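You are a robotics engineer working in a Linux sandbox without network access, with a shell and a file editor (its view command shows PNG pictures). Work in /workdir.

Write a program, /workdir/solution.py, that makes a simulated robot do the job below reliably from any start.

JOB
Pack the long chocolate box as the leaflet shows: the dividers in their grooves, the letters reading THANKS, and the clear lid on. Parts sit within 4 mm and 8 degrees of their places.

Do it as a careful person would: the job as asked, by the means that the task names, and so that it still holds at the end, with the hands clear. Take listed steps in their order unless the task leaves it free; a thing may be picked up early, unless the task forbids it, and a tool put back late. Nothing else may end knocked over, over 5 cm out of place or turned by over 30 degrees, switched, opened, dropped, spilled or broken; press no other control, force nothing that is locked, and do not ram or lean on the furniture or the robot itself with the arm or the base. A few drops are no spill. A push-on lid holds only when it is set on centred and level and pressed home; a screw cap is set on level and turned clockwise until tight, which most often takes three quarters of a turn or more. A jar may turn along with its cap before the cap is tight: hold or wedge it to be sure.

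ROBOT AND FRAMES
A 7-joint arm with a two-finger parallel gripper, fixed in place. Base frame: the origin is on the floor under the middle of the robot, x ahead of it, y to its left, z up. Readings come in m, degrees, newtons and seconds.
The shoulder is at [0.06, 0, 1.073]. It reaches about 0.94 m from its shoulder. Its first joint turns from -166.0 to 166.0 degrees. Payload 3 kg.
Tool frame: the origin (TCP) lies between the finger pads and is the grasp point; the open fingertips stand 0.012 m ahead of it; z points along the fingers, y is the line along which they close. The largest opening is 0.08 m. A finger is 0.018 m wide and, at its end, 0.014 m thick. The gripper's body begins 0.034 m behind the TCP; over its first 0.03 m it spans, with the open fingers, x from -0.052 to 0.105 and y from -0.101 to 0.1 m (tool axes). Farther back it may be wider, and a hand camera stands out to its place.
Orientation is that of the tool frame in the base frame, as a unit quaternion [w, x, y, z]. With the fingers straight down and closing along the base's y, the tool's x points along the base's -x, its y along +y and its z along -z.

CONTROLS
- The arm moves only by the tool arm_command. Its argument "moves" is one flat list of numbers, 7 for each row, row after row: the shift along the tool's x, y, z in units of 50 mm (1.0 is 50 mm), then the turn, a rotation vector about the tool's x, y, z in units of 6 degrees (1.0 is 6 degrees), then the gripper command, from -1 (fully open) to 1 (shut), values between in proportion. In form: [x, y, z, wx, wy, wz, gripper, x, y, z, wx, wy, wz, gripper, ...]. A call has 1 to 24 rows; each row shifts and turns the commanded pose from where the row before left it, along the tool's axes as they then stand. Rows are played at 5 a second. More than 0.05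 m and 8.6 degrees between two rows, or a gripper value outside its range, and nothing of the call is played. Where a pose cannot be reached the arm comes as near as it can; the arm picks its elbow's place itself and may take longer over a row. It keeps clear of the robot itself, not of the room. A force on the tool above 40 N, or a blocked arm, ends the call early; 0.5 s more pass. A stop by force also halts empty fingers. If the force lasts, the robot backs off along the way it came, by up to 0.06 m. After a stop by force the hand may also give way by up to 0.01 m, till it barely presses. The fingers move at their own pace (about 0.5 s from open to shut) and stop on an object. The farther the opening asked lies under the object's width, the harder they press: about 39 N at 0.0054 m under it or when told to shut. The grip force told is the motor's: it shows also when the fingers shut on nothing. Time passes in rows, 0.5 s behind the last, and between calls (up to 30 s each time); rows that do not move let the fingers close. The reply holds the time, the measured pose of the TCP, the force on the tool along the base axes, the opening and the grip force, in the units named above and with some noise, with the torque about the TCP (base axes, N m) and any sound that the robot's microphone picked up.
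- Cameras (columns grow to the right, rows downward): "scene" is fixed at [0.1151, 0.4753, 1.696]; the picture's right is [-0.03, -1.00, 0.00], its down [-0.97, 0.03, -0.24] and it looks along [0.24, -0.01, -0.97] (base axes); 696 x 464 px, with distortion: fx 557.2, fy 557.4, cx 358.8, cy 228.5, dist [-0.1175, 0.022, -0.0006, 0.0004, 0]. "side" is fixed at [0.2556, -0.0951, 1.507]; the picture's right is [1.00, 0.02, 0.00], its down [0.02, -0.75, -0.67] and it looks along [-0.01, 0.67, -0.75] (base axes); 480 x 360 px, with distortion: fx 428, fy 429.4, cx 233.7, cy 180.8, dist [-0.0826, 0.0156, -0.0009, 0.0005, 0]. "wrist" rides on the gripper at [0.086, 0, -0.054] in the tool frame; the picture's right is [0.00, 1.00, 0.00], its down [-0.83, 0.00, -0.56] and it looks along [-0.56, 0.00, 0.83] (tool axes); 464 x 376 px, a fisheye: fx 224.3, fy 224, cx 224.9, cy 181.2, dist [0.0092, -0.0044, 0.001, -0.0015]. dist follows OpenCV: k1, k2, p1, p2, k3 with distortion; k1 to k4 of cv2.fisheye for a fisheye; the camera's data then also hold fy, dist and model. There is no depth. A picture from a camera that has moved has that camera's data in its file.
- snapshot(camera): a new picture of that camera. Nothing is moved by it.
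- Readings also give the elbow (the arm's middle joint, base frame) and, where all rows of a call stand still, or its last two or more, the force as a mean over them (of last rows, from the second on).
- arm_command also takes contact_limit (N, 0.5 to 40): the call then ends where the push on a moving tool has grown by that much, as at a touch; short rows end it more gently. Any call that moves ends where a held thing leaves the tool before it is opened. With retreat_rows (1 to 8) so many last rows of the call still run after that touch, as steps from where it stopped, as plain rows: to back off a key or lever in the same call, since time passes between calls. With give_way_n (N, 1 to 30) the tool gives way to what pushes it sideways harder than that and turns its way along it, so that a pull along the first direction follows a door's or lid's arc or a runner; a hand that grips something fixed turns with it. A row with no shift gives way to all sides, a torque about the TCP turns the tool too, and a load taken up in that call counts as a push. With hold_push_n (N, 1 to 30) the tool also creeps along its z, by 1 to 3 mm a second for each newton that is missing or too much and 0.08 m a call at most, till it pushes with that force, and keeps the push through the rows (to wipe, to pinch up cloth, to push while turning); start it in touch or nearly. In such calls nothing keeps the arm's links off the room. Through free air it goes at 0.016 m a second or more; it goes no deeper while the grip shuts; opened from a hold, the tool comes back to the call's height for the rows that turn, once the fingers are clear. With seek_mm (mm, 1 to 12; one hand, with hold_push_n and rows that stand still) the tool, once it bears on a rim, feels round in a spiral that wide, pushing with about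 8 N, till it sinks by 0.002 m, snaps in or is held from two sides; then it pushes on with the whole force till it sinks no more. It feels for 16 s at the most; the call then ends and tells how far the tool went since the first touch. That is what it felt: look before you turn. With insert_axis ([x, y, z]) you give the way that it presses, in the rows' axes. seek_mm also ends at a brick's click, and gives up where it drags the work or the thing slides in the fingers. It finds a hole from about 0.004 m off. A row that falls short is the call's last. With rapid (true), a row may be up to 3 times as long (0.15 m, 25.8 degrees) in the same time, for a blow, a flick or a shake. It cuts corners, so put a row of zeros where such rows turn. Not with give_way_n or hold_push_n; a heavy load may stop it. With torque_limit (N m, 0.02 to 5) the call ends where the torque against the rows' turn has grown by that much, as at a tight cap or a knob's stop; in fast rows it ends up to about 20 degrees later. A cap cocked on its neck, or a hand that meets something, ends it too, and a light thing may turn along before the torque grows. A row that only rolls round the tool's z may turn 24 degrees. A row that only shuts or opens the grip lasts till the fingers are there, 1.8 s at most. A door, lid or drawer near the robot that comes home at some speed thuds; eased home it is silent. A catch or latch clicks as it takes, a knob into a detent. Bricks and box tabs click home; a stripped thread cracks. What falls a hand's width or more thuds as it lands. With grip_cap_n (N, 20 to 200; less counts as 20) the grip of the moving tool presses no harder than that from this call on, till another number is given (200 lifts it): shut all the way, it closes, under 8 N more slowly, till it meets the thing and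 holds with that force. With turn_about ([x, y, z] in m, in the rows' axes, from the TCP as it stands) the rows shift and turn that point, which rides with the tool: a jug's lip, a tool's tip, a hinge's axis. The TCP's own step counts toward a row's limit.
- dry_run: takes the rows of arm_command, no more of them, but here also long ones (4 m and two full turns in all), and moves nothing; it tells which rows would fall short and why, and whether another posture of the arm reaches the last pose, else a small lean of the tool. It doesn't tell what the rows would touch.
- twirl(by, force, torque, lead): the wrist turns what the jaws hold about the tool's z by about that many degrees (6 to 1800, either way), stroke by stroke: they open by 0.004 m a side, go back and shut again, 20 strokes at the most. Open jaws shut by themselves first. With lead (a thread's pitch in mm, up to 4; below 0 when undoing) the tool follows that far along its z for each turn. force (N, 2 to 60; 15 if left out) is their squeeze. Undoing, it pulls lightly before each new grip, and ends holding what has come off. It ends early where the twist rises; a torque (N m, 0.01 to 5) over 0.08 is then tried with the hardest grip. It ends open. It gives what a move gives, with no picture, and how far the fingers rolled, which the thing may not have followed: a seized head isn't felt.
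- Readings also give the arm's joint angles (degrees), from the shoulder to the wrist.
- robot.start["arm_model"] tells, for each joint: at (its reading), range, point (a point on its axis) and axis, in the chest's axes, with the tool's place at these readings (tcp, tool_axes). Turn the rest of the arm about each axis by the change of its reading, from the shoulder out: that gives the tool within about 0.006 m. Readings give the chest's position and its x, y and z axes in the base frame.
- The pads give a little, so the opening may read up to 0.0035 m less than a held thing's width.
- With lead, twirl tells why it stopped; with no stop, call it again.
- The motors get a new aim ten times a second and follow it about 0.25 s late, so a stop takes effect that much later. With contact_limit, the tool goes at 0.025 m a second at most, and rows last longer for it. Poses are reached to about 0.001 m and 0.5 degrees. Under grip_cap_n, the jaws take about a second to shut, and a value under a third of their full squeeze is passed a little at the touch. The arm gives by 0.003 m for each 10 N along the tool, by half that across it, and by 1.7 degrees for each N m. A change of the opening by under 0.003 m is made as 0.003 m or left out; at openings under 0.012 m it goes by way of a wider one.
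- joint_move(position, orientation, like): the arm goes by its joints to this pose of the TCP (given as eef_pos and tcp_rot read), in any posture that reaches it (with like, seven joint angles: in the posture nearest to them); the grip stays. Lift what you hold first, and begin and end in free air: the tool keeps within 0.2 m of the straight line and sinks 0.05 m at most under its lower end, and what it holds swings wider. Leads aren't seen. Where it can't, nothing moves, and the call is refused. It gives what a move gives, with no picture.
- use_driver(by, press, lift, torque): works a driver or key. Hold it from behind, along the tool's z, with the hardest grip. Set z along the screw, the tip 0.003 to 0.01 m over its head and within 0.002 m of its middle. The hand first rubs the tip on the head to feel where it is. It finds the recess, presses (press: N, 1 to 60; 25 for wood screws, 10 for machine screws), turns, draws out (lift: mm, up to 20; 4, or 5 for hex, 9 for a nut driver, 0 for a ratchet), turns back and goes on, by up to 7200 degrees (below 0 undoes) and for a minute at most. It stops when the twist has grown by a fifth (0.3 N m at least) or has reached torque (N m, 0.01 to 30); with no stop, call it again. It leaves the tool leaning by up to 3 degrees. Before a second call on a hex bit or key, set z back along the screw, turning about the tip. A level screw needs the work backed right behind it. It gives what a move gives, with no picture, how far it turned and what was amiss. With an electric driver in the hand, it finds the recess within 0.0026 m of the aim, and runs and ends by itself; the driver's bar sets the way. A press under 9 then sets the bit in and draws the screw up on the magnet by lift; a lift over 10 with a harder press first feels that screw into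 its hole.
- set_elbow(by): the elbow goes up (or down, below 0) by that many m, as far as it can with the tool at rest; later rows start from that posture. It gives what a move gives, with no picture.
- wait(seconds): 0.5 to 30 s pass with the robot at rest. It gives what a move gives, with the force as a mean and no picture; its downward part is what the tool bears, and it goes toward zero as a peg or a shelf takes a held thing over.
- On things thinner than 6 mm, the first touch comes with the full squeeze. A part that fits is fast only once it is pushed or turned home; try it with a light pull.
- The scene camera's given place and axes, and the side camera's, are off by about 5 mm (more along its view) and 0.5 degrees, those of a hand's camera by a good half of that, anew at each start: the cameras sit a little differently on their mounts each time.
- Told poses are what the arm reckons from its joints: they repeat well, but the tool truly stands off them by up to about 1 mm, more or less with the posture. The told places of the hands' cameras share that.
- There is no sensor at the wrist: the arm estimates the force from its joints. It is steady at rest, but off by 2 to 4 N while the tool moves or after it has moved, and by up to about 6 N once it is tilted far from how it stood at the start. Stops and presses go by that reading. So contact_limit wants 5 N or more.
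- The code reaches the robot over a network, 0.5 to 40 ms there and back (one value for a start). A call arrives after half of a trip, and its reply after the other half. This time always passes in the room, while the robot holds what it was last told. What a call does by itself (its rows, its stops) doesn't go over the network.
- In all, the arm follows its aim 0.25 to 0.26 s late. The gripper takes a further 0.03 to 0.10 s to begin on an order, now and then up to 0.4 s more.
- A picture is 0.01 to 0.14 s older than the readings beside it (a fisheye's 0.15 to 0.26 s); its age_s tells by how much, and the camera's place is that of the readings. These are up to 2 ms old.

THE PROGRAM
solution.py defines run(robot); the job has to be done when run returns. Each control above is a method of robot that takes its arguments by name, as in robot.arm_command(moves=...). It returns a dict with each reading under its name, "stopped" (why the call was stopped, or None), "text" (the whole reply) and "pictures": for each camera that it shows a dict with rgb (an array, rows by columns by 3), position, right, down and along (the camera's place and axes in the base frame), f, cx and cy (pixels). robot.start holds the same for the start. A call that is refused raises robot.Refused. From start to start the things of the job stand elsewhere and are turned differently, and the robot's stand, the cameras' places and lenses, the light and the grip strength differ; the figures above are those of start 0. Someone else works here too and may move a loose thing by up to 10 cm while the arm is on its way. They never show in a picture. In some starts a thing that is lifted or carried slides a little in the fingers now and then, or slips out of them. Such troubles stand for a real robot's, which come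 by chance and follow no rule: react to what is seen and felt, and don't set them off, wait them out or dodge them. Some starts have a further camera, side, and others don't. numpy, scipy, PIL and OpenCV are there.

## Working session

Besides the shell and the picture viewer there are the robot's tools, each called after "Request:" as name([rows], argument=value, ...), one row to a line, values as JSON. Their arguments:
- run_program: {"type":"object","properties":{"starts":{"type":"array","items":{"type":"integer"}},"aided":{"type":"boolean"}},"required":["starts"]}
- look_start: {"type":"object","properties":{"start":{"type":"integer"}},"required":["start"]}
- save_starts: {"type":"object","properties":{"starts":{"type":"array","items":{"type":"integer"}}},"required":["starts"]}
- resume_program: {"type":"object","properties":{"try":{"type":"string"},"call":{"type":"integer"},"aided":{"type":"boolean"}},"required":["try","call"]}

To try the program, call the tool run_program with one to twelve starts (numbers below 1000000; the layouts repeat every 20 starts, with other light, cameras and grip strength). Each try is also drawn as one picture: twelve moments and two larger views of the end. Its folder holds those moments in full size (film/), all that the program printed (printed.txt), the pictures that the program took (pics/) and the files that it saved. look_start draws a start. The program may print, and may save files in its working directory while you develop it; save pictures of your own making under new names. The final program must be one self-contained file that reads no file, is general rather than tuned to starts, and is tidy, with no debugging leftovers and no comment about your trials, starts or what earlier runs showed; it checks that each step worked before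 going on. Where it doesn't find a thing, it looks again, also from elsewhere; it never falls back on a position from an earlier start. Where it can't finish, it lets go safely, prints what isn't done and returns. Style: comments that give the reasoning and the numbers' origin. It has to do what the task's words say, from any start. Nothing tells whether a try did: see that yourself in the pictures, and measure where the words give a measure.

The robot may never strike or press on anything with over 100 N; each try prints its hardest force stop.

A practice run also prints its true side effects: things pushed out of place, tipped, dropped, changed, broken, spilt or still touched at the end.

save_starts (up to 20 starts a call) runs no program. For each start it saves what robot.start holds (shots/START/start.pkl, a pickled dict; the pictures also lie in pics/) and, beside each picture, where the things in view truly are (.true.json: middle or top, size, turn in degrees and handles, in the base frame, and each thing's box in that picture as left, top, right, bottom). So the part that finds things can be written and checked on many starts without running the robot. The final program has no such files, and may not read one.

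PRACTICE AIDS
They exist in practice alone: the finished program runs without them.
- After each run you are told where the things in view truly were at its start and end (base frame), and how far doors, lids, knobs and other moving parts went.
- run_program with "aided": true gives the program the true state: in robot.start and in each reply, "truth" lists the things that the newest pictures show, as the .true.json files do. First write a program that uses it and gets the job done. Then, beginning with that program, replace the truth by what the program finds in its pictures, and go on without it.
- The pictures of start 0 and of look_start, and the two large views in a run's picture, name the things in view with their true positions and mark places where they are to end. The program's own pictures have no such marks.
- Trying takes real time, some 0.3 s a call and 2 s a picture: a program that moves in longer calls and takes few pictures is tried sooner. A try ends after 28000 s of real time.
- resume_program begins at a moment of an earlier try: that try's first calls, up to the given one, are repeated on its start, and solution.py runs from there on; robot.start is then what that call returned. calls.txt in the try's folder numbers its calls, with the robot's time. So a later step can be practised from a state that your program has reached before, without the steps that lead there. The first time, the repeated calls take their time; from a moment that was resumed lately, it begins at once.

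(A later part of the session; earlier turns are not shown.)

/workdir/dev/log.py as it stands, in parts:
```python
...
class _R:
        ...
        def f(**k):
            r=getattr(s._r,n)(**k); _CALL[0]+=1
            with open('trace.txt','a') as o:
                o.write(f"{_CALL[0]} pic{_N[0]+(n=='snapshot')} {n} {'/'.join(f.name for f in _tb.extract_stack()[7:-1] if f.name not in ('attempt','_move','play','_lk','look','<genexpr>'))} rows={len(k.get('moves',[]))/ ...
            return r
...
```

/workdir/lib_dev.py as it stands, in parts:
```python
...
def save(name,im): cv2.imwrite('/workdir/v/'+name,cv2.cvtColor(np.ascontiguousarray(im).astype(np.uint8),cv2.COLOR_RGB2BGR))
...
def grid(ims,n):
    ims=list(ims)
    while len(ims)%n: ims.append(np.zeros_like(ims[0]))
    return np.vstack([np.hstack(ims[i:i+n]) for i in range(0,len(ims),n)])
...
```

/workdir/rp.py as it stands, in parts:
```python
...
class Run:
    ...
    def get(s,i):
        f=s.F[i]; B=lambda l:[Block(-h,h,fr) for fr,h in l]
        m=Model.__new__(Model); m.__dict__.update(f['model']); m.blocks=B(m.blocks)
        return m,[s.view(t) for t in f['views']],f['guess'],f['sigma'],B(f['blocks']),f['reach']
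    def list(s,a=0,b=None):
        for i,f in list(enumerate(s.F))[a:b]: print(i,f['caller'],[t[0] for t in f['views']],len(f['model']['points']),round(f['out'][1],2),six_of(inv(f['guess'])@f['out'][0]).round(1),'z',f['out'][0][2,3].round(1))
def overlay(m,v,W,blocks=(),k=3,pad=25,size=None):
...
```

```bash
cd /workdir && cat src/e_letters.py src/f_arm.py
```

```text
# ------------------------------------------------------------------------ measuring a letter

ROUNDING = 1.5          # of a letter's edges
PIPING = 12.9           # the height of the strokes over its middle
COMPASS = np.array([(np.cos(a), np.sin(a)) for a in np.radians(np.arange(0, 360, 11.25))])


class Silhouette:
    """A letter's outline in one view: how far it reaches in each direction of the COMPASS, on a
    plane through its rough place that faces the camera."""

    def __init__(self, view, letter, near, blocks):
        eye = view.camera[:3, 3]
        self.view, self.depth = view, np.linalg.norm(near - eye)
        ahead = (near - eye) / self.depth
        right = np.cross(view.camera[:3, 1], ahead)
        right /= np.linalg.norm(right)
        self.frame = pose(eye, np.column_stack([right, np.cross(ahead, right), ahead]))
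        line = np.arange(-50, 50.1, 0.5)
        plane = np.stack(np.meshgrid(line, line), -1)
        points = apply(self.frame, np.dstack([plane, np.full(plane.shape[:2], self.depth)]))
        seen = view.sees(points, blocks)
        mask = (sample(letter_colour(view, letter), view.project(points)) > 0.5) & seen
        mask = ndimage.binary_fill_holes(ndimage.binary_opening(mask, np.ones((3, 3))))
        labels, _ = ndimage.label(ndimage.binary_opening(mask, np.ones((7, 7))))
        sizes = np.bincount(labels.ravel(), np.exp(-(plane ** 2).sum(-1) / 30 ** 2).ravel(), 2)
        patch = labels == sizes[1:].argmax() + 1
        patch = ndimage.binary_dilation(patch, iterations=3, mask=mask)
        self.found = 450 < patch.sum() * 0.25 < 2200        # mm^2; a face has 750 to 900
        if self.found:
            reaches = plane[patch] @ COMPASS.T
            self.reach = reaches.max(0) + 0.15
            # Where something covers the letter, the patch's border is not the letter's.
            self.sure = ndimage.binary_erosion(seen, iterations=3)[patch][reaches.argmax(0)]
            self.middle = apply(self.frame, (*2 * self.reach @ COMPASS / len(COMPASS), self.depth))

    def at_height(self, z):
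        eye = self.frame[:3, 3]
        return eye + (self.middle - eye) * (z - eye[2]) / (self.middle[2] - eye[2])

    def misses(self, where):
        corners = apply(inv(self.frame) @ where, SIGNS * (LETTER - ROUNDING))
        reach = ((corners[:, :2] @ COMPASS.T + ROUNDING) * self.depth / corners[:, 2:]).max(0)
        return (reach - self.reach) * self.sure


def lowest_corner(where, half):
    return apply(where, SIGNS * half)[:, 2].min()


def fit_silhouettes(silhouettes, guesses):
    """The pose whose outlines suit best, and the mean miss of the worst view."""
    def misses(x, guess):
        where = shift(*x[:3]) @ guess @ turn(*x[3:])
        foot = lowest_corner(where, LETTER - ROUNDING) - ROUNDING
        # It rests on the table or on the 8 mm board, and more likely flat than aslant.
        rest = [2 * min(foot, 0), 0.2 * max(foot - 8, 0), *(0.01 * x[3:5])]
        return np.concatenate([s.misses(where) for s in silhouettes] + [rest])
    fits = [(least_squares(misses, np.zeros(6), args=(guess,), loss='cauchy', f_scale=0.6, max_nfev=25), guess)
            for guess in guesses]
    best, guess = min(fits, key=lambda pair: pair[0].cost)
    where = shift(*best.x[:3]) @ guess @ turn(*best.x[3:])
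    return where, max(np.abs(s.misses(where)).mean() for s in silhouettes)


def facing(where, view):
    """The cosine between a frame's z axis and the way to the camera."""
    towards = view.camera[:3, 3] - apply(where, (0, 0, LETTER[2]))
    return towards @ where[:3, 2] / np.linalg.norm(towards)


def legibility(letter, where, view):
    """How well the top face, at this pose, correlates with the letter's strokes."""
    face = np.stack(np.meshgrid(*[np.arange(-12, 12.1, 0.75)] * 2), -1)
    points = apply(where, np.dstack([face, np.full(face.shape[:2], PIPING)]))
    seen = view.sees(points)
    if facing(where, view) < 0.25 or seen.mean() < 0.6:
        return 0.0
    ink = ramp(-stroke_distance(letter, face), -2.2, -0.6)[seen]
    light = sample(view.channel('light'), view.project(points))[seen]
    # A bare face has next to no contrast; the added 4 grey levels keep its noise from correlating.
    return -np.mean((ink - ink.mean()) * (light - light.mean())) / (ink.std() * np.hypot(light.std(), 4))


def read_letter(letter, where, views):
    """Of the eight poses with the same outline, the one that the strokes show, and whether they
    show at all. If not, the letter is taken to be on the face that was seen least."""
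    options = [where @ turn(x=flip) @ turn(z=spin) for flip in (0, 180) for spin in (0, 90, 180, 270)]
    scores = [max(legibility(letter, option, view) for view in views) for option in options]
    if max(scores) > 0.45:
        return options[int(np.argmax(scores))], True
    return min(options, key=lambda option: max(facing(option, view) for view in views)), False


def stroke_edges(letter):
    edges = []
    for a, b in segments_of(letter):
        across = np.array([a[1] - b[1], b[0] - a[0]]) / np.linalg.norm(b - a)
        for share in np.linspace(0, 1, int(np.linalg.norm(b - a) / 1.5) + 2)[1:-1]:
            for s in (1, -1):
                point = a + share * (b - a) + s * 1.15 * across
                if stroke_distance(letter, point + s * across) > 1.9:
                    edges.append(((*point - 0.01 * (b - a), PIPING), (*point + 0.01 * (b - a), PIPING), 1,
                                  (*s * across, 0), 'light'))
    return edges


def letter_model(letter, strokes=True):
    edges = body_edges(LETTER, 0.3 * ROUNDING, (10, 10, 8), letter) + (stroke_edges(letter) if strokes else [])
    return Model(edges, [Block(2 - LETTER, LETTER - 2)])


def letter_pose(letter, silhouettes, near, blocks):
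    """A letter's pose from its outlines, whether its strokes were seen, and how well it all fits."""
    views = [silhouette.view for silhouette in silhouettes]
    guesses = ([flat(*near[:2], spin, 14) for spin in (0, 30, 60)]
               + [flat(*near[:2], spin, 16) @ turn(x=90) for spin in (0, 45, 90, 135)])
    where, read = read_letter(letter, fit_silhouettes(silhouettes, guesses)[0], views)
    where, share = fit(letter_model(letter, read), views, where, (2, 2, 2, 8, 8, 3), blocks, 6)
    # Tilts of a few degrees are errors of the fit: a letter either lies flat or is propped up.
    up = np.abs(where[2, :3]).argmax()
    axis = where[:3, up] * np.sign(where[2, up])
    if axis[2] > np.cos(np.radians(6)):
        where = pose(where[:3, 3], turn(*np.degrees(np.cross(axis, (0, 0, 1))))[:3, :3] @ where[:3, :3])
    foot = lowest_corner(where, LETTER - ROUNDING) - ROUNDING
    for ground in (0, 8):
        if abs(foot - ground) < 3:
            where = raised(where, ground - foot)
    return where, read, share


# ------------------------------------------------------------------------------------------ arm

class Trouble(Exception):
    """A step did not go as planned; the message says how."""


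def polar(tool):
    """A tool pose as (radius, azimuth, height, spin, pitch, roll). The spin is the heading of the
    tool's x less the azimuth. The last joint can't go round: it leaves out spins of 25 to 80."""
    heading, pitch, roll = Rotation.from_matrix((tool @ DOWN)[:3, :3]).as_euler('ZYX', degrees=True)
    towards = azimuth(tool[:3, 3])
    return np.array([np.linalg.norm((tool[:3, 3] - SHOULDER)[:2]), towards, tool[2, 3],
                     (heading - towards - 52) % 360 + 52, -pitch, roll])


def from_polar(radius, towards, height, spin, pitch, roll):
    return (flat(*SHOULDER[:2], towards) @ flat(radius, 0, spin, height) @ DOWN @ turn(y=pitch) @ turn(x=roll))


def wrist_of(tool):
    """The wrist's centre: 207 mm behind the TCP and 88 mm off the tool's axis, on the robot's side."""
    behind = apply(tool, (0, 0, -207))
    inward = SHOULDER - behind
    inward -= tool[:3, 2] * (inward @ tool[:3, 2])
    return behind + 88 * inward / np.linalg.norm(inward)


def in_reach(tool):
    """A quick test; the stretched arm puts the wrist 712 mm from the shoulder."""
    radius, _, _, spin, _, _ = polar(tool)
    return radius > 170 and 85 < spin < 380 and np.linalg.norm(wrist_of(tool) - SHOULDER) < 707


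# What stands out behind the fingers: the body, the camera on its bracket, and the flange.
HAND = np.vstack([Block((-34, -101, -110), (34, 101, -34)).surface(12),
                  Block((-52, -45, -90), (105, 45, -34)).surface(12),
                  Block((-50, -50, -260), (50, 50, -110)).surface(35)])
# The wrist and the end of the forearm, around the wrist's centre: x points away from the robot.
FOREARM = Block((-200, -130, -60), (60, 130, 60)).surface(30)


@lru_cache(None)
def finger_points(opening):
    return np.vstack([block.surface(6) for block in hand_blocks(opening)[1:]])


class Surroundings:
    """What the hand has to keep clear of: low things, the tall leaflet, and the parts being worked
    on, which only the fingers may come near."""

    def __init__(self, low=(), tall=(), worked=()):
        self.low, self.tall, self.worked = low, tall, worked

    def clear(self, tool, opening, held=None):
        body, fingers = apply(tool, HAND), apply(tool, finger_points(opening))
        points = np.vstack([body, fingers] + ([held.moved(tool).surface(10)] if held else []))
        wrist = wrist_of(tool)
        forearm = apply(flat(*wrist[:2], azimuth(wrist), wrist[2]), FOREARM)
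        # The leaflet is given more room than the rest, since it is only measured from afar.
        tests = ((self.low, points[points[:, 2] < 50], 2), (self.worked, body[body[:, 2] < 50], 2),
                 (self.tall, np.vstack([points, forearm]), 7))
        return fingers[:, 2].min() > 1 and body[:, 2].min() > 6 and all(
            block.gap(near).min(initial=99) > room for blocks, near, room in tests for block in blocks)


GRIP_FORCE = 20         # N, the gentlest grip there is: the parts are card, chocolate and thin plastic
CARRY_HEIGHT = 72       # of the TCP; what it holds then passes 12 mm over the tallest loose part


class Arm:
    """Moves the tool to poses. Every move is reckoned from the measured pose, since friction in the
    joints leaves the tool up to 0.8 mm off the commanded one."""

    def __init__(self, robot):
        self.robot, self.opening = robot, 80
        self.read(robot.start)

    def read(self, reply):
        w, x, y, z = reply['tcp_rot']
        self.tool = pose(np.multiply(reply['eef_pos'], 1000) - (0, 0, TABLE_HEIGHT),
                         Rotation.from_quat([x, y, z, w]).as_matrix())
        self.width, self.force = 1000 * reply['grip_width'], np.array(reply['force'])

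    def row(self, change):
        six = six_of(change)
        return [*six[:3] / 50, *six[3:] / 6, 1 - self.opening / 40]

    def play(self, rows, **limits):
        """Play rows; returns why the arm stopped short, or None."""
        for first in range(0, len(rows), 24):
            reply = self.robot.arm_command(moves=[float(x) for row in rows[first:first + 24] for x in row],
                                           grip_cap_n=GRIP_FORCE, **limits)
            self.read(reply)
            if reply['stopped']:
                return reply['stopped']
        return None

    def move(self, *goals, stride=45, touch=None):
        """Go straight from goal to goal, by `stride` mm a row. With `touch` (N) the move ends at a
        contact, and then returns False."""
        rows, here = [], self.tool
        for goal in goals:
            start, six = here, six_of(inv(here) @ goal)
            count = int(max(np.linalg.norm(six[:3]) / stride, np.linalg.norm(six[3:]) / min(8, stride))) + 1
            for i in range(count):
                there = start @ step(six * (i + 1) / count)
                rows.append(self.row(inv(here) @ there))
                here = there
        stopped = self.play(rows + [self.row(np.eye(4))], **({'contact_limit': touch} if touch else {}))
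        if stopped and not (touch and 'as much as was asked' in stopped):
            raise Trouble(f'the arm stopped: {stopped}')
        if not stopped and distance(self.tool, here) > 8:
            raise Trouble('the arm fell short')
        return not stopped

    def close_in(self, goal, *heights):
        """Come down over a goal in stages; each one takes out the miss that the last one left."""
        for height in heights:
            self.move(raised(goal, height))

    def set_opening(self, opening):
        self.opening = opening
        self.play([self.row(np.eye(4))] * 2)

    def accepts(self, goals):
        """Whether the arm itself finds the whole way in reach."""
        rows = [self.row(inv(a) @ b) for a, b in zip([self.tool, *goals], goals)]
        try:
            return not self.robot.dry_run(moves=[float(x) for row in rows for x in row]).get('would fall short')
        except self.robot.Refused:
            return False

    def routes(self, goal, around, held=None):
        """Free ways to a pose, the lowest first. They swing round the shoulder, so that the last
        joint never has to pass its stop, and draw in towards the robot where the leaflet is near."""
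        start, end = polar(self.tool), polar(goal)
        end[1] = start[1] + wrap(end[1] - start[1])
        for height, inward in ((CARRY_HEIGHT, 0), (CARRY_HEIGHT, 50), (100, 0), (100, 100), (140, 50),
                               (140, 150), (220, 100), (330, 0)):
            corners = [start, start.copy(), start.copy(), end.copy(), end.copy(), end]
            for corner in corners[1:-1]:
                corner[2] = max(corner[2], height)
            for corner in corners[2:-2]:
                corner[0] = max(corner[0] - inward, 300 if inward else 0)
            way = []
            for a, b in zip(corners, corners[1:]):
                units = np.abs(b - a) * (1 / 60, a[0] / 57.3 / 60, 1 / 120, 1 / 21, 1 / 15, 1 / 15)
                count = int(np.ceil(np.linalg.norm(units) - 0.02))
                way += [from_polar(*(a + (b - a) * (i + 1) / count)) for i in range(count)]
            if all(around.clear(tool, self.opening, held) for tool in way):
                yield way or [goal]

    def way_to(self, goal, around, held=None):
        return next((way for way in self.routes(goal, around, held)
                     if self.accepts(way[::-1][::len(way) // 24 + 1][::-1])), None)

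    def travel(self, goal, around, held=None):
        way = self.way_to(goal, around, held)
        if not way:
            raise Trouble('there is no free way')
        self.move(*way)
```

```bash
cd /workdir && cat src/g_job.py; cat build.py dev/log.py rp.py ed.py show.py lib_dev.py
```

```text
# ------------------------------------------------------------------------------------------ job

STEADY = (1.5, 1.5, 0.8, 0.3, 0.3, 0.6)     # how far a standing part seems to move from view to view
TOUCH = 9               # N; less than 8 is mistaken for a contact when the arm changes direction


def groove(box, index):
    """Where a divider belongs: its length lies across the box."""
    return box @ flat((index - 2) * PITCH, 0, 90, FLOOR + CARD[2])


def slot(rack, index):
    return rack @ shift(0, (index - 2) * 36, 10 + CARD[2])


def cell(box, letter):
    return box @ shift((WORD.index(letter) - 2.5) * PITCH, 0, FLOOR + LETTER[2])


def lid_seat(box):
    """The lid goes over the walls and stands on the base."""
    return box @ shift(z=FLOOR + LID[2])


def both_ways(where):
    return [where, where @ turn(z=180)]


def nearest_way(where, like):
    """Of the two ways round of a symmetric part, the one that is turned most like a given pose."""
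    return max(both_ways(where), key=lambda way: way[:3, 0] @ like[:3, 0])


def from_above(where, top, depth, pitch=0):
    """The tool's pose with the fingertips reaching `depth` below a part's top, closing along its y."""
    tips = 12 * np.cos(np.radians(pitch)) + 9 * abs(np.sin(np.radians(pitch)))
    return where @ shift(z=top - depth + tips) @ DOWN @ turn(y=pitch)


def hover(tool):
    return raised(tool, max(CARRY_HEIGHT + 3 - tool[2, 3], 30))


def effort(pick, put):
    """Less is better: little turning of the wrist, well away from its stops."""
    a, b = polar(pick)[3], polar(put)[3]
    return abs(a - b) + abs(a - 230) / 2 + abs(b - 230) / 2


class Missing(Trouble):
    """A part is not where it was last seen."""

    def __init__(self, name):
        super().__init__(f'the {name} is not where it was')
        self.name = name


class Workplace:
    """What is known of the things on the table, and the ways to find out more."""

    def __init__(self, robot):
        self.robot, self.arm, self.mount = robot, Arm(robot), MOUNT
        self.parts = {}             # name: pose, for everything that stands on the table
        self.grooves, self.cells, self.slots = set(), set(), set(range(5))      # those that are filled
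        self.held = self.grip = None        # the name of the held part, and its pose in the tool frame
        self.chart = self.bare = None
        # The fixed camera is aimed at the middle of the work.
        scene = robot.start['pictures']['scene']
        eye = np.multiply(scene['position'], 1000) - (0, 0, TABLE_HEIGHT)
        self.centre = (eye - np.multiply(scene['along'], eye[2] / scene['along'][2]))[:2]

    def blocks(self, *names):
        blocks = []
        for name in names:
            where = self.parts.get(name)
            if where is None:
                continue
            if name == 'leaflet':
                blocks += LEAFLET.at(where)
            elif name == 'box':
                blocks += BOX.at(where) + [Block(-CARD, CARD, groove(where, i)) for i in self.grooves]
                blocks += [Block(-LETTER, LETTER, cell(where, letter)) for letter in self.cells]
            elif name == 'rack':
                blocks += RACK.at(where) + [Block(-CARD, CARD, slot(where, i)) for i in self.slots]
            elif name == 'lid':
                blocks.append(Block(-LID, LID, where))
            else:                   # a loose letter, however it may be turned or propped up
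                blocks.append(centred(19, 19, 0, 35, flat(*where[:2, 3], 0)))
        return blocks

    def around(self, *worked):
        others = [name for name in self.parts if name not in ('leaflet', *worked)]
        return Surroundings(self.blocks(*others), self.blocks('leaflet'), self.blocks(*worked))

    def held_block(self):
        if self.held:
            half = dict(divider=CARD, lid=LID).get(self.held, LETTER)
            return Block(-half, half, self.grip)
        return None

    def feasible(self, tool, opening, *worked):
        """Whether the hand can come down to this pose from above."""
        if not (in_reach(tool) and in_reach(hover(tool))):
            return False
        around = self.around(*worked)
        return around.clear(tool, opening) and around.clear(hover(tool), opening)

    def free(self, tool):
        return in_reach(tool) and self.around().clear(tool, self.arm.opening, self.held_block())

    def go(self, tool):
        self.arm.travel(tool, self.around(), self.held_block())

    def look(self):
        picture = self.robot.snapshot(camera='wrist')['pictures']['wrist']
        view = View(picture, self.arm.width, self.mount, 1)
        view.balance(table_gain(view, view.tool[:2, 3]))
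        if self.held and self.held != 'lid':
            view.hand.append(self.held_block().moved(view.tool).grown(1))
        return view

    def look_from(self, tools):
        """Look from the first of these poses that the arm can get to."""
        for tool in filter(self.free, tools):
            way = self.arm.way_to(tool, self.around(), self.held_block())
            if way:
                self.arm.move(*way)
                return self.look()
        raise Trouble('there is no free way')

    def look_over(self, tool, aside=0):
        """Look at a place with the hand turned as it is to work there. Where there is room, the
        hand stands back, so that the camera looks steeply down and a held part hides nothing."""
        frame = levelled(hover(tool))
        return self.look_from(frame @ shift(-back, aside, up) @ inv(frame) @ hover(tool)
                              for back, up in ((50, 0), (25, 0), (25, 25), (0, 0), (-25, 25)))

    def viewpoints(self, point, reach, pitch, spins):
        """Poses from which the camera has a point in the middle of its picture, that far away."""
        return [flat(*point[:2], azimuth(point) + spin, point[2]) @ DOWN @ turn(y=pitch)
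                @ shift(*-MOUNT[:3, 3] - reach * MOUNT[:3, 2]) for spin in spins]

    def survey(self):
        """Find everything from high up, where the hand passes over the 265 mm of the leaflet."""
        self.arm.move(raised(self.arm.tool, max(310 - self.arm.tool[2, 3], 0)))
        towards = azimuth(self.centre)
        radius = np.clip(np.linalg.norm(self.centre - SHOULDER[:2]) - 30, 380, 600)
        views = [self.look_from([from_polar(radius - back, towards + swing, 310, 180 - swing, 15, 0)
                                 for back in (0, 60)]) for swing in np.degrees([170, 0, -170] / radius)]
        self.chart = Chart(views, self.centre)
        self.parts['leaflet'] = find_leaflet(self.chart)
        self.chart.hide(self.blocks('leaflet')[:1])
        self.bare = bare_table(self.chart)
        for name in ('box', 'rack', 'lid', *WORD):
            if name != self.held and name not in self.cells:
                self.find(name, self.chart)

    def find(self, name, chart):
        """Look a part up on a chart; returns whether it is there."""
        taken = np.zeros(chart.xy.shape[:2], bool)
        for other, x, y in (('box', 122, 38), ('rack', 38, 98)):
            if name not in (other, 'box') and self.parts.get(other) is not None:
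                taken |= chart.covered(self.parts[other], x, y)
        if name in WORD:
            on_table = ndimage.distance_transform_edt(~bare_table(chart)) * chart.CELL < 80
            places = find_letter(chart, name, on_table & ~taken)
            where = flat(*places[0], 0, 15) if places else None
        else:
            where = dict(box=find_box, rack=find_rack, lid=find_lid)[name](chart, taken)
            if where is not None and self.parts.get(name) is not None:
                where = nearest_way(where, self.parts[name])
        if where is not None:
            self.parts[name] = where
        return where is not None

    def search(self, name):
        """Look for a part around where it was, and failing that on the whole table."""
        if self.parts.get(name) is not None:
            point = self.parts[name][:3, 3]
            views = [self.look_from(self.viewpoints(point, 270, 15, spins))
                     for spins in ((210, 180, 250, 290), (150, 180, 110))]
            chart = Chart(views, point[:2])
            chart.hide(self.blocks('leaflet')[:1])
            if self.find(name, chart):
                return
        self.survey()

    def calibrate(self):
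        """Find the camera's true place on the hand: seen with the hand turned and tipped in
        different ways, the box has to stay where it is."""
        views, box = list(self.chart.views), self.parts['box']
        for reach, pitch, spins in ((230, 25, (180, 200, 160)), (190, 0, (110, 130, 150)),
                                    (190, 0, (200, 180, 220)), (190, 25, (290, 260, 230))):
            views.append(self.look_from(self.viewpoints(box[:3, 3], reach, pitch, spins)))
        for reach in (12, 5):
            box, share = fit(BOX, views, box, (3, 3, 1, 0.1, 0.1, 1), self.blocks('rack', 'leaflet'), reach,
                             [3, 3, 3, 0.5, 0.5, 0.5])
        if share < 0.6:
            raise Missing('box')
        self.parts['box'], self.mount = box, views[0].mount

    def refit(self, name, view):
        """Measure the box, the rack or the lid again; it has to be about where it was."""
        model, least = dict(box=(BOX, 0.5), rack=(RACK, 0.6), lid=(LID_MODEL, 0.45))[name]
        blocks = self.blocks(*(other for other in self.parts if other != 'lid'))
        where, share = fit(model, [view], levelled(self.parts[name]), STEADY, blocks, 10)
        if share < least:
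            raise Missing(name)
        self.parts[name] = levelled(where)
        return self.parts[name]

    def measure_letter(self, letter):
        """A loose letter's full pose, from two views or more, and whether its strokes were seen."""
        near = self.parts[letter][:3, 3]
        blocks = self.blocks('box', 'rack', 'leaflet')
        spots = [(35, 55), (35, -55), (100, 50), (100, -50), (15, 0)]       # of the camera, from the letter
        for spin in (np.clip(polar(self.arm.tool)[3], 130, 330), 180, 230, 130, 280):
            frame = flat(*near[:2], azimuth(near) + spin, 90)
            tools = list(filter(self.free, (frame @ shift(x - MOUNT[0, 3], y) @ DOWN for x, y in spots)))
            if len(tools) > 2:
                break
        silhouettes = []
        for tool in tools:
            silhouette = Silhouette(self.look_from([tool]), letter, near, blocks)
            if not silhouette.found:
                continue
            silhouettes.append(silhouette)
            near = silhouette.at_height(15)
            if len(silhouettes) > 1:
                where, read, share = letter_pose(letter, silhouettes, near, blocks)
                if share > 0.55 and (read or tool is tools[-1]):
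                    self.parts[letter] = where
                    return where, read
        raise Missing(letter)


class Packer(Workplace):
    """The steps of the job. Each may be begun again after a trouble, with or without its part in hand."""

    def pick(self, name, part, tool, width):
        """Come down over a part, take it and lift it."""
        arm = self.arm
        arm.move(hover(tool), raised(tool, 24))
        if not arm.move(tool, stride=5, touch=TOUCH):
            arm.move(hover(tool))
            raise Trouble(f'the fingers met something on the way to the {name}')
        opening = arm.opening
        arm.set_opening(0)
        if not width - 3.5 < arm.width < width + 1.5 or arm.width < 0.7:       # the pads give by up to 3.5 mm
            arm.set_opening(opening)
            arm.move(hover(tool))
            raise Trouble(f'the fingers did not get the {name}')
        # The pads bring the part to their middle and square to themselves.
        planned, measured = inv(tool) @ part, inv(arm.tool) @ part
        self.held, self.grip = name, shift(*(measured - planned)[:3, 3] * (1, 0, 1)) @ planned
        self.parts.pop(name, None)

    def lift(self):
        self.arm.move(hover(self.arm.tool), stride=15)

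    def release(self, opening):
        self.arm.set_opening(opening)
        self.held = None
        self.lift()

    def check_grip(self, view, model):
        """Measure the held part again: it can slide and turn in the plane of the pads."""
        if self.held == 'divider':
            view = view.without_hand()
        else:
            view = copy.copy(view)
            view.hand = view.hand[:len(hand_blocks(0))]
        where, share = fit(model, [view], view.tool @ self.grip, (1.5, 0.7, 2, 0.2, 2.5, 0.4), reach=10)
        if share < 0.4:
            raise Trouble(f'the {self.held} does not show in the fingers')
        self.grip = inv(view.tool) @ where

    # -- dividers

    def plan_divider(self, index):
        """Which divider to take, which way round, and at what pitch of the hand."""
        for source in sorted(self.slots, key=lambda i: polar(slot(self.parts['rack'], i))[0]):
            for pitch in (0, 10, 20):
                plans = [(effort(pick, put), spin) for spin in (0, 180)
                         for pick in [from_above(slot(self.parts['rack'], source) @ turn(z=spin), CARD[2], 15, pitch)]
                         for way in both_ways(groove(self.parts['box'], index))
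                         for put in [from_above(way, CARD[2], 15, pitch)]
                         if self.feasible(pick, 14, 'rack') and self.feasible(put, 14, 'box')]
                if plans:
                    return source, min(plans)[1], pitch
        raise Trouble('no divider is in reach')

    def fetch_divider(self, index):
        source, spin, pitch = self.plan_divider(index)
        self.arm.set_opening(14)
        view = self.look_over(from_above(slot(self.parts['rack'], source) @ turn(z=spin), CARD[2], 15, pitch))
        card = slot(self.refit('rack', view), source) @ turn(z=spin)
        self.pick('divider', card, from_above(card, CARD[2], 15, pitch), 2)
        self.slots.remove(source)
        self.lift()

    def best_way(self, place, opening):
        """Of the two ways round for the held part, the one that suits the arm."""
        ways = [way for way in both_ways(place) if self.feasible(way @ inv(self.grip), opening, 'box')]
        if not ways:
            raise Trouble(f'the place for the {self.held} is out of reach')
        return min(ways, key=lambda way: effort(self.arm.tool, way @ inv(self.grip)))

    def place_divider(self, index):
        if not self.held:
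            self.fetch_divider(index)
        arm = self.arm
        place = self.best_way(groove(self.parts['box'], index), 14)
        view = self.look_over(place @ inv(self.grip))
        place = nearest_way(groove(self.refit('box', view), index), place)
        self.check_grip(view, HELD_CARD)

        def tipped(inward, height, angle):
            """The tool's pose with the card's far lower corner that far in from its place, that
            high over the rim, and the card tipped about it."""
            corner = shift(-CARD[0], 0, -CARD[2])
< truncated lines 323-375 >
... or face is tipped over its edge."""
        resting = max((where @ way for way in (turn(), turn(x=180), turn(x=90), turn(x=-90), turn(y=90), turn(y=-90))),
                      key=lambda frame: frame[2, 2])
        top = np.abs(where[:3, :3].T @ resting[:3, 2]) @ LETTER
        moves = []          # a grip's frame on the letter, its pitch and depth, and the pitch to let go at
        for frame in (resting @ turn(z=spin) for spin in (0, 90, 180, 270)):
            side = frame[:3, 0] @ where[:3, 2]          # 1 where the strokes face the camera
            if tilt_of(where) < 45:
                moves += [(frame, pitch, 13, pitch) for pitch in (0, 15, -15, 30)]
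            elif side > 0.5 or tilt_of(where) > 135:
                moves += [(frame, -18, 18, 45), (frame, -10, 18, 48)]
            elif side < -0.5:
                moves += [(frame, 45, 18, -18), (frame, 38, 18, -20)]
        for frame, pitch, depth, last_pitch in sorted(moves, key=lambda move: abs(move[1])):
            pick = from_above(frame, top, depth, pitch)
            if not self.feasible(pick, 42, letter):
                continue
            grip = inv(pick) @ where
            for spot in self.free_spots(letter):
                for spin in sorted(range(100, 380, 30), key=lambda spin: abs(spin - polar(pick)[3])):
                    base = flat(*spot, azimuth(spot) + spin)
                    drop = base @ DOWN @ turn(y=last_pitch) @ pose(axes=grip[:3, :3])
                    drop = raised(drop, 0.7 - lowest_corner(drop, LETTER - ROUNDING) + ROUNDING)
                    if self.feasible(drop @ inv(grip), 42, letter) and (tilt_of(drop) > 45 or self.plan_letter(
                            letter, flat(*spot, heading_of(drop), LETTER[2]))):
                        return inv(grip), drop
        raise Trouble(f'there is no way to take the {letter}')

    def take_letter(self, letter, where, read, hold):
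        self.arm.set_opening(42)
        view = self.look_over(where @ hold)
        seen, share = fit(letter_model(letter, read), [view], where, (1.5, 1.5, 0.4, 0.5, 0.5, 2),
                          self.blocks('box', 'rack', 'leaflet'), 6)
        if share < 0.5:
            raise Missing(letter)
        self.pick(letter, seen, seen @ hold, 2 * np.abs(hold[:3, 1]) @ LETTER)
        self.lift()

    def fetch_letter(self, letter):
        for _ in range(4):
            self.arm.set_opening(80)
            where, read = self.measure_letter(letter)
            plan = read and self.plan_letter(letter, where)
            if plan:
                self.take_letter(letter, where, read, plan[0])
                return
            hold, drop = self.plan_shift(letter, where)
            self.take_letter(letter, where, read, hold)
            self.go(hover(drop @ hold))
            self.arm.move(raised(drop @ hold, 12))
            self.arm.move(drop @ hold, stride=3, touch=TOUCH)
            self.release(50)
            self.parts[letter] = flat(*drop[:2, 3], 0, LETTER[2])
        raise Trouble(f'the {letter} could not be turned up')

    def place_letter(self, letter):
        if not self.held:
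            self.fetch_letter(letter)
        arm = self.arm
        place = cell(self.parts['box'], letter)
        if letter in TWO_WAY:
            place = self.best_way(place, 38)
        view = self.look_over(place @ inv(self.grip))
        place = nearest_way(cell(self.refit('box', view), letter), place)
        self.check_grip(view, letter_model(letter))
        tool = place @ inv(self.grip)
        tips = apply(tool, finger_points(30))[:, 2].min() - self.parts['box'][2, 3]
        tool = raised(tool, max(RIM + 1 - tips, 0.7))
        arm.move(hover(tool))
        arm.close_in(tool, 36, 30)
        if not arm.move(tool, stride=3, touch=TOUCH) and distance(arm.tool, tool) > 3:
            self.lift()
            raise Trouble(f'the {letter} did not go into its cell')
        self.release(38)
        self.cells.add(letter)
        view = self.look_over(arm.tool)
        box = self.refit('box', view)
        where, share = fit(Model(stroke_edges(letter)), [view], nearest_way(cell(box, letter), place), (1.5, 1.5, 1.5, 1, 1, 3), reach=6)

    # -- lid

    def plan_lid(self, lid):
        for pitch in (0, 10):
            plans = [(effort(pick, put), spin) for spin in (0, 180)
                     for pick in [from_above(lid @ turn(z=spin), LID[2], 16, pitch)] if self.feasible(pick, 60, 'lid')
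                     for way in both_ways(lid_seat(self.parts['box']))
                     for put in [from_above(way, LID[2], 16, pitch)] if self.feasible(put, 60, 'box', 'lid')]
            if plans:
                return turn(z=min(plans)[1]) @ from_above(np.eye(4), LID[2], 16, pitch)
        return None

    def slide_lid(self):
        """Draw the lid away from the leaflet with the fingertips on its top."""
        self.survey()
        lid = self.parts['lid']
        room = self.bare | self.chart.covered(lid, LID[0] + 15, LID[1] + 15)
        others = self.blocks(*(name for name in self.parts if name != 'lid'))
        shell = Block(-LID, LID).surface(10)
        changes = sorted(((x, y, angle) for x in range(-200, 201, 25) for y in range(-150, 151, 10)
                          for angle in (0, 10, -10, 20, -20)), key=lambda c: np.hypot(c[0], c[1]) + abs(c[2]))
        presses = [turn(z=spin) @ from_above(np.eye(4), LID[2], 0, pitch) for pitch in (0, -8) for spin in (90, -90)]
        presses = [press for press in presses if self.feasible(lid @ press, 50, 'lid')]
        for x, y, angle in changes if presses else ():
            way = [lid @ flat(x * t, y * t, angle * t) for t in (0.25, 0.5, 0.75, 1)]
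            if (all(block.gap(apply(at, shell)).min() > 4 for at in way for block in others)
                    and all(self.plan_lid(way[-1] @ shift(y=off)) is not None for off in (-5, 5))
                    and all(room[self.chart.covered(at, *LID[:2])].mean() > 0.97 for at in way)
                    and self.feasible(way[-1] @ presses[0], 50, 'lid')):
                break
        else:
            raise Trouble('there is no room to take the lid')
        self.arm.set_opening(50)
        tool = self.refit('lid', self.look_over(lid @ presses[0])) @ presses[0]
        self.arm.move(hover(tool), raised(tool, 8))
        self.arm.move(raised(tool, -2.5), stride=2)
        print('press', self.arm.force, self.arm.tool[2, 3], x, y, angle)
        self.arm.move(*(raised(at @ presses[0], tool[2, 3] - (at @ presses[0])[2, 3] - 0.01 + self.arm.tool[2, 3] - tool[2, 3]) for at in way), stride=6)
        print('press', self.arm.force, self.arm.tool[2, 3])
        self.lift()
        self.parts['lid'] = way[-1]

    def place_lid(self):
        arm = self.arm
        if not self.held:
            if self.plan_lid(self.parts['lid']) is None:
                self.slide_lid()
            hold = self.plan_lid(self.parts['lid'])
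            arm.set_opening(60)
            lid = self.refit('lid', self.look_over(self.parts['lid'] @ hold))
            self.pick('lid', lid, lid @ hold, 2 * LID[1])
            self.lift()
        place = self.best_way(lid_seat(self.parts['box']), 60)
        view = self.look_over(place @ inv(self.grip))
        place = nearest_way(lid_seat(self.refit('box', view)), place)
        self.check_grip(view, LID_MODEL)
        tool = place @ inv(self.grip)
        arm.move(hover(tool))
        arm.close_in(tool, 30, 23, 18)
        self.look()
        if not arm.move(tool, stride=2, touch=TOUCH) and distance(arm.tool, tool) > 3:
            self.lift()
            raise Trouble('the lid did not go over the walls')
        self.release(64)
        self.parts['lid'] = place
        self.refit('lid', self.look_over(arm.tool))

    # -- the whole

    def attempt(self, action, *arguments):
        for _ in range(4):
            try:
                return action(*arguments)
            except Trouble as trouble:
                print(action.__name__, *arguments, ':', trouble)
                if self.held and self.arm.width < 1:
                    raise
                if isinstance(trouble, Missing):
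                    self.search(trouble.name)
        raise Trouble('gave up')

    def pack(self):
        self.survey()
        self.attempt(self.calibrate)
        # The word is to read from the same side as the leaflet.
        self.parts['box'] = nearest_way(self.parts['box'], self.parts['leaflet'])
        for index in range(5):
            self.attempt(self.place_divider, index)
        for letter in WORD:
            self.attempt(self.place_letter, letter)
        self.attempt(self.place_lid)


def run(robot):
    Packer(robot).pack()
import glob,sys
src=''.join(open(f).read() for f in sorted(glob.glob('/workdir/src/[a-y]_*.py')))
open('/workdir/main.py','w').write(src.rstrip()+'\n')
extra=''.join('\n\n'+open(f'/workdir/dev/{n}.py').read() for n in sys.argv[1:])
if len(sys.argv)>1 or 'def run(' in src: open('/workdir/solution.py','w').write(src.rstrip()+'\n'+extra)
import pickle as _pk, traceback as _tb, copy as _cp
_LOG=[]; _N=[0]; _CALL=[0]
_look=Workplace.look
def _lk(self,*a,**k):
    v=_look(self,*a,**k); _N[0]+=1; v.number=_N[0]; v.opening=self.arm.width; v.gain=np.median(v.rgb[100:250,100:350].reshape(-1,3)/np.maximum(v.picture['rgb'][100:250,100:350].reshape(-1,3),1),0); return v
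Workplace.look=_lk
_mv=Arm.move
def _move(self,*g,**k):
    try: return _mv(self,*g,**k)
    finally:
        with open('trace.txt','a') as o: o.write(f"      miss {six_of(inv(g[-1])@self.tool).round(1)}\n")
Arm.move=_move
_fit=fit
def fit(model,views,guess,sigma,blocks=(),reach=8,mount_sigma=None):
    vs=[(v.number,v.opening,v.mount.copy(),v.gain) for v in views]
    r=_fit(model,views,guess,sigma,blocks,reach,mount_sigma)
    _LOG.append(dict(model=dict(model.__dict__,blocks=[(b.frame,b.half) for b in model.blocks]),views=vs,guess=guess,sigma=sigma,blocks=[(b.frame,b.half) for b in blocks],reach=reach,mount_sigma=mount_sigma,out=r,caller='/'.join(f.name for f in _tb.extract_stack()[-4:-1])))
    return r
_run=run
class _R:
    def __init__(s,r): s._r=r; s.start=r.start; s.Refused=r.Refused
    def __getattr__(s,n):
        def f(**k):
            r=getattr(s._r,n)(**k); _CALL[0]+=1
            with open('trace.txt','a') as o:
                o.write(f"{_CALL[0]} pic{_N[0]+(n=='snapshot')} {n} {'/'.join(f.name for f in _tb.extract_stack()[7:-1] if f.name not in ('attempt','_move','play','_lk','look','<genexpr>'))} rows={len(k.get('moves',[]))//7} t={r.get('time_s')} p={r.get('eef_pos')} f={r.get('force')} w={r.get('grip_width')} {r.get('stopped') or ''} {r['text'][:200] if r.get('would fall short') else ''} {r.get('sound') or r.get('sounds') or ''}\n")
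            return r
        return f
def run(robot):
    np.set_printoptions(suppress=True,linewidth=200)
    open('trace.txt','w').close()
    try: _run(_R(robot))
    finally: _pk.dump(_LOG,open('fits.pkl','wb'))
from lib_dev import *
import main as M
from main import *
np.set_printoptions(suppress=True,linewidth=200)
class Run:
    def __init__(s,d):
        s.d=glob.glob(f'/workdir/runs/{d}*')[0]; s.P=pics(s.d); f=glob.glob(s.d+'/**/fits.pkl',recursive=True); s.F=pickle.load(open(f[0],'rb')) if f else []
    def view(s,t):
        v=View(s.P[t[0]],t[1],t[2],t[3]); v.number=t[0]; return v
    def get(s,i):
        f=s.F[i]; B=lambda l:[Block(-h,h,fr) for fr,h in l]
        m=Model.__new__(Model); m.__dict__.update(f['model']); m.blocks=B(m.blocks)
        return m,[s.view(t) for t in f['views']],f['guess'],f['sigma'],B(f['blocks']),f['reach']
    def list(s,a=0,b=None):
        for i,f in list(enumerate(s.F))[a:b]: print(i,f['caller'],[t[0] for t in f['views']],len(f['model']['points']),round(f['out'][1],2),six_of(inv(f['guess'])@f['out'][0]).round(1),'z',f['out'][0][2,3].round(1))
def overlay(m,v,W,blocks=(),k=3,pad=25,size=None):
    im=up(v.rgb.clip(0,255).astype(np.uint8),k).copy()
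    i,px,n,sl=edge_profiles(m,v,W,blocks,2)
    if len(i):
        off,f=nearest_edges(sl,2)
        for p,o,ok in zip(px,off,f): cv2.circle(im,(int((p[0]+.5)*k*16-8),int((p[1]+.5)*k*16-8)),20,(0,255,0) if ok and abs(o)<.9 else (255,0,0),-1,cv2.LINE_AA,4)
    else: px=v.project(W[None,:3,3])
    if size:
        c=((px.min(0)+px.max(0))/2*k).astype(int); im=cv2.copyMakeBorder(im,size[1],size[1],size[0],size[0],0); im=im[c[1]+size[1]//2:c[1]+size[1]*3//2,c[0]+size[0]//2:c[0]+size[0]*3//2].copy()
    cv2.putText(im,str(getattr(v,'number','')),(4,16),0,.55,(255,255,0),1)
    return im
def shows(r,idx,k=2.5,size=(800,500),cols=2):
    ims=[]
    for i in idx:
        m,vs,g,s,b,_=r.get(i); ims.append(overlay(m,vs[-1],r.F[i]['out'][0],b,k,size=size))
    save('a.png',grid(ims,cols))
def sub(f,a,b):
    f='/workdir/'+f; s=open(f).read(); assert s.count(a)==1,(f,a,s.count(a)); open(f,'w').write(s.replace(a,b))
def cut(f,a,b,new=''):
    f='/workdir/'+f; s=open(f).read(); assert s.count(a)==1,(f,a,s.count(a)); i=s.index(a); j=s.index(b,i+1) if b else len(s); open(f,'w').write(s[:i]+new+s[j:])
import sys
from lib_dev import *
# show.py rundir idx,idx,.. [scale] [x0,y0,x1,y1] [cols]
P=pics('runs/'+sys.argv[1]); print([p['n'] for p in P])
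k=float(sys.argv[3]) if len(sys.argv)>3 else 1
x0,y0,x1,y1=map(int,sys.argv[4].split(',')) if len(sys.argv)>4 else (0,0,464,376)
ims=[]
for i in eval(sys.argv[2]):
    im=up(P[i]['rgb'][y0:y1,x0:x1],k).copy(); cv2.putText(im,f"{i%len(P)}:{P[i]['n']}",(4,16),0,.55,(255,255,0),1); ims.append(im)
save('a.png',grid(ims,int(sys.argv[5]) if len(sys.argv)>5 else min(len(ims),int(1600//ims[0].shape[1]))))
import pickle, json, numpy as np, cv2
def load(n): return pickle.load(open(f'/workdir/shots/{n}/start.pkl','rb'))
def truth(n,c='scene'): return json.load(open(f'/workdir/shots/{n}/pics/000_{c}.true.json'))['things']
def save(name,im): cv2.imwrite('/workdir/v/'+name,cv2.cvtColor(np.ascontiguousarray(im).astype(np.uint8),cv2.COLOR_RGB2BGR))
def up(im,k): return cv2.resize(im,None,fx=k,fy=k,interpolation=cv2.INTER_CUBIC)
from scipy.spatial.transform import Rotation as Rot
def Rq(q): return Rot.from_quat([q[1],q[2],q[3],q[0]]).as_matrix()
def grid(ims,n):
    ims=list(ims)
    while len(ims)%n: ims.append(np.zeros_like(ims[0]))
    return np.vstack([np.hstack(ims[i:i+n]) for i in range(0,len(ims),n)])
import glob,os
def rundir(k): return sorted(glob.glob(f'/workdir/runs/{k:03d}_*'))
def pics(d,cam='wrist'):
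    out=[]
    for f in sorted(glob.glob(f'{d}/pics/*_{cam}.json'),key=lambda f:int(os.path.basename(f).split('_')[0])):
        p=json.load(open(f)); p={k:(np.array(v) if isinstance(v,list) else v) for k,v in p.items()}
        p['rgb']=cv2.imread(f[:-4]+'png')[...,::-1].copy(); p['n']=int(os.path.basename(f).split('_')[0]); out.append(p)
    return out
def alltruth(n):
    d={}
    for k in (n%20,n%20+20,n%20+40):
        for c in ('scene','side','wrist'):
            for t in truth(k,c):
                if 'yaw' in t: d[(t['name'],tuple(t['centre']))]=t
    return list(d.values())
```

```bash
cd /workdir && sed -n 295,385p src/g_job.py; ls runs | tail -30
```

```text
        source, spin, pitch = self.plan_divider(index)
        self.arm.set_opening(14)
        view = self.look_over(from_above(slot(self.parts['rack'], source) @ turn(z=spin), CARD[2], 15, pitch))
        card = slot(self.refit('rack', view), source) @ turn(z=spin)
        self.pick('divider', card, from_above(card, CARD[2], 15, pitch), 2)
        self.slots.remove(source)
        self.lift()

    def best_way(self, place, opening):
        """Of the two ways round for the held part, the one that suits the arm."""
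        ways = [way for way in both_ways(place) if self.feasible(way @ inv(self.grip), opening, 'box')]
        if not ways:
            raise Trouble(f'the place for the {self.held} is out of reach')
        return min(ways, key=lambda way: effort(self.arm.tool, way @ inv(self.grip)))

    def place_divider(self, index):
        if not self.held:
            self.fetch_divider(index)
        arm = self.arm
        place = self.best_way(groove(self.parts['box'], index), 14)
        view = self.look_over(place @ inv(self.grip))
        place = nearest_way(groove(self.refit('box', view), index), place)
        self.check_grip(view, HELD_CARD)

        def tipped(inward, height, angle):
            """The tool's pose with the card's far lower corner that far in from its place, that
            high over the rim, and the card tipped about it."""
            corner = shift(-CARD[0], 0, -CARD[2])
            return place @ corner @ shift(inward, 0, RIM - FLOOR + height) @ turn(y=-angle) @ inv(corner) @ inv(self.grip)

        # The card has only 0.5 mm to spare between the walls. So one corner goes in first, well
        # inside; it then nudges its wall along while the card is levelled, which leaves all the
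        # play to the other corner.
        arm.move(tipped(2.2, 24, 10))
        arm.close_in(tipped(2.2, 0, 10), 14, 8, 4)
        if not (arm.move(tipped(2.2, -3.5, 10), tipped(-1.5, -3.8, 9.5), tipped(-2.2, -4, 5), tipped(-2.8, -6, 1),
                         tipped(-2.4, -13, 0), stride=2, touch=TOUCH) or distance(arm.tool, tipped(-2.4, -14, 0)) < 3):
            self.lift()
            raise Trouble('the divider did not go into its groove')
        self.release(14)
        self.grooves.add(index)
        self.parts['box'] = place @ shift(-2) @ inv(place) @ self.parts['box']
        view = self.look_over(arm.tool, 35)
        box = self.refit('box', view)
        where, share = fit(CARD_MODEL, [view], groove(box, index), (1, 1, 1, 3, 3, 1), BOX.at(box), 6)

    # -- letters

    def plan_letter(self, letter, where):
        """A grip across the letter's height, so that the fingers come down over the box's walls and
        not on the dividers. Returns the grip and the letter's turn in its cell, or None."""
        for pitch in (0, 10, -10, 20) if tilt_of(where) < 40 else ():
            plans = []
            for spin in (0, 180):
                pick = from_above(where @ turn(z=spin), LETTER[2], 11, pitch)
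                if self.feasible(pick, 42, letter):
                    for about in (0, 180) if letter in TWO_WAY else (0,):
                        put = cell(self.parts['box'], letter) @ turn(z=about) @ inv(where) @ pick
                        if self.feasible(put, 38, 'box', letter):
                            plans.append((effort(pick, put), inv(where) @ pick, about))
            if plans:
                return min(plans, key=lambda plan: plan[0])[1:]
        return None

    def free_spots(self, letter):
        """Bare places on the table to put a letter down, the nearest to where it lies first."""
        room = ndimage.distance_transform_edt(self.bare) * self.chart.CELL
        spots = self.chart.xy[::8, ::8][room[::8, ::8] > 45]
        points = np.column_stack([spots, np.full(len(spots), 5)])
        gaps = np.min([block.gap(points) for block in self.blocks(*(n for n in self.parts if n != letter))], 0)
        radius = np.linalg.norm(spots - SHOULDER[:2], axis=1)
        cost = np.linalg.norm(spots - self.parts[letter][:2, 3], axis=1) + 2 * np.abs(radius - 480).clip(120)
        picked = []
        for spot in spots[np.argsort(cost + 1e4 * (gaps < 50))][:np.sum(gaps >= 50)]:
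            if all(np.linalg.norm(spot - other) > 55 for other in picked):
                picked.append(spot)
        return picked[:14]

    def plan_shift(self, letter, where):
        """For a letter that can't go straight into the box: a grip, and a pose to let go of it in,
        from which it can. One that lies on its side or face is tipped over its edge."""
        resting = max((where @ way for way in (turn(), turn(x=180), turn(x=90), turn(x=-90), turn(y=90), turn(y=-90))),
                      key=lambda frame: frame[2, 2])
        top = np.abs(where[:3, :3].T @ resting[:3, 2]) @ LETTER
        moves = []          # a grip's frame on the letter, its pitch and depth, and the pitch to let go at
        for frame in (resting @ turn(z=spin) for spin in (0, 90, 180, 270)):
            side = frame[:3, 0] @ where[:3, 2]          # 1 where the strokes face the camera
            if tilt_of(where) < 45:
                moves += [(frame, pitch, 13, pitch) for pitch in (0, 15, -15, 30)]
            elif side > 0.5 or tilt_of(where) > 135:
                moves += [(frame, -18, 18, 45), (frame, -10, 18, 48)]
002_start6
003_start0
004_start0
005_start0
008_start13
008_start21
008_start22
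008_start23
008_start25
008_start32
008_start49
008_start54
008_start6
008_start8
009_start4
010_start4
011_start4
011_start7
```

View /workdir/start0/pics/000_scene.png

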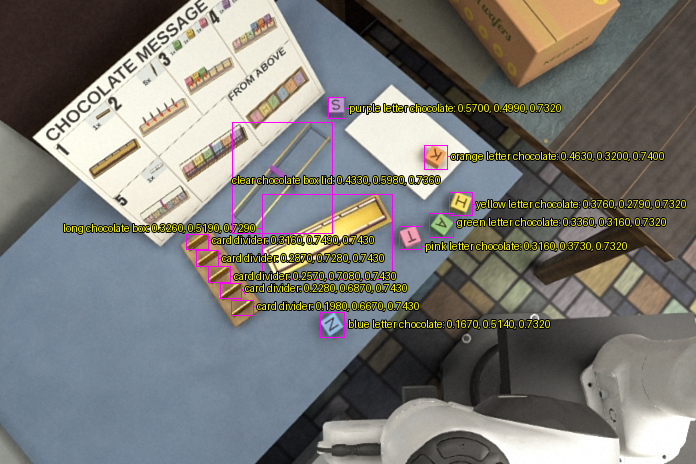

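```bash
cd /workdir && python build.py log && cat > t.py <<'E'
from rp import *
r=Run('011_start4'); r.list(28)
ims=[]
for i in [j for j,f in enumerate(r.F) if 'check_grip' in f['caller'] and 'letter' in f['caller']][:2]:
    m,vs,g,s,b,_=r.get(i); v=vs[0]; v.hand=v.hand[:7]
    ims+= [overlay(m,v,g,b,5,size=(700,600)),overlay(m,v,r.F[i]['out'][0],b,5,size=(700,600))]
save('a.png',grid(ims,2))
E
python t.py
```

```text
28 attempt/place_divider/check_grip [21] 26 1.0 [-1.4  0.3 -0.  -0.  -1.   0. ] z 64.8
29 attempt/place_divider/refit [22] 396 0.87 [ 0.9 -0.6  0.5  0.2  0.   0.5] z 0.7
30 pack/attempt/place_divider [22] 52 0.62 [-0.3  0.2 -0.9 -0.3  1.   1.1] z 16.7
31 fetch_letter/measure_letter/letter_pose [23, 24] 149 0.81 [-0.2  0.  -0.6 -0.9  1.2 -0.4] z 11.0
32 place_letter/fetch_letter/take_letter [25] 149 0.81 [ 0.8  0.   0.4  0.   0.4 -0.6] z 12.9
33 attempt/place_letter/refit [26] 396 0.98 [-1.5  0.9 -0.5 -0.1 -0.3 -0.1] z 0.2
34 attempt/place_letter/check_grip [26] 149 0.82 [-3.1  0.7 -3.7  0.  -1.4  0.4] z 57.9
35 attempt/place_letter/refit [27] 396 0.93 [ 2.3 -0.2  0.4  0.   0.   0.1] z 0.6
36 pack/attempt/place_letter [27] 37 1.0 [ 2.   0.3 -0.3  0.1  0.2  0.1] z 16.8
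37 fetch_letter/measure_letter/letter_pose [28, 29] 112 0.65 [ 0.1  0.9 -0.2 -0.8  0.6 -0.6] z 16.2
38 fetch_letter/measure_letter/letter_pose [28, 29, 30] 112 0.59 [ 0.1  1.5  0.9 -9.7 -0.9  1.1] z 16.5
39 fetch_letter/measure_letter/letter_pose [28, 29, 30, 31] 112 0.56 [-0.2  2.1 -1.3  1.8 -1.8 -1. ] z 17.4
40 fetch_letter/measure_letter/letter_pose [28, 29, 30, 31, 32] 170 0.85 [ 0.2  0.3  0.2  3.5 -0.4  0.8] z 14.7
41 place_letter/fetch_letter/take_letter [33] 170 0.89 [0.4 0.8 0.4 0.2 0.3 0.4] z 16.7
42 attempt/place_letter/refit [34] 396 0.97 [ 0.   0.7 -1.  -0.2 -0.1  0.2] z -0.4
43 attempt/place_letter/check_grip [34] 170 0.81 [-3.5  0.3 -3.6  0.   0.2  0.2] z 55.4
44 attempt/place_letter/refit [35] 396 0.97 [-0.  -0.6  1.5 -0.   0.1 -0.2] z 1.0
45 attempt/place_letter/check_grip [35] 170 0.83 [-0.8  0.1 -0.5  0.  -1.6  0.3] z 56.9
46 attempt/place_letter/refit [36] 396 1.0 [ 0.1  0.   0.  -0.  -0.1 -0. ] z 1.0
47 attempt/place_letter/check_grip [36] 170 0.85 [-0.2  0.1 -0.1  0.  -0.3  0.4] z 57.0
48 attempt/place_letter/refit [37] 396 0.95 [-0.4 -0.  -0.4  0.  -0.2  0.1] z 0.6
49 attempt/place_letter/check_grip [37] 170 0.85 [-0.  -0.  -0.   0.   0.   0.2] z 56.0
```

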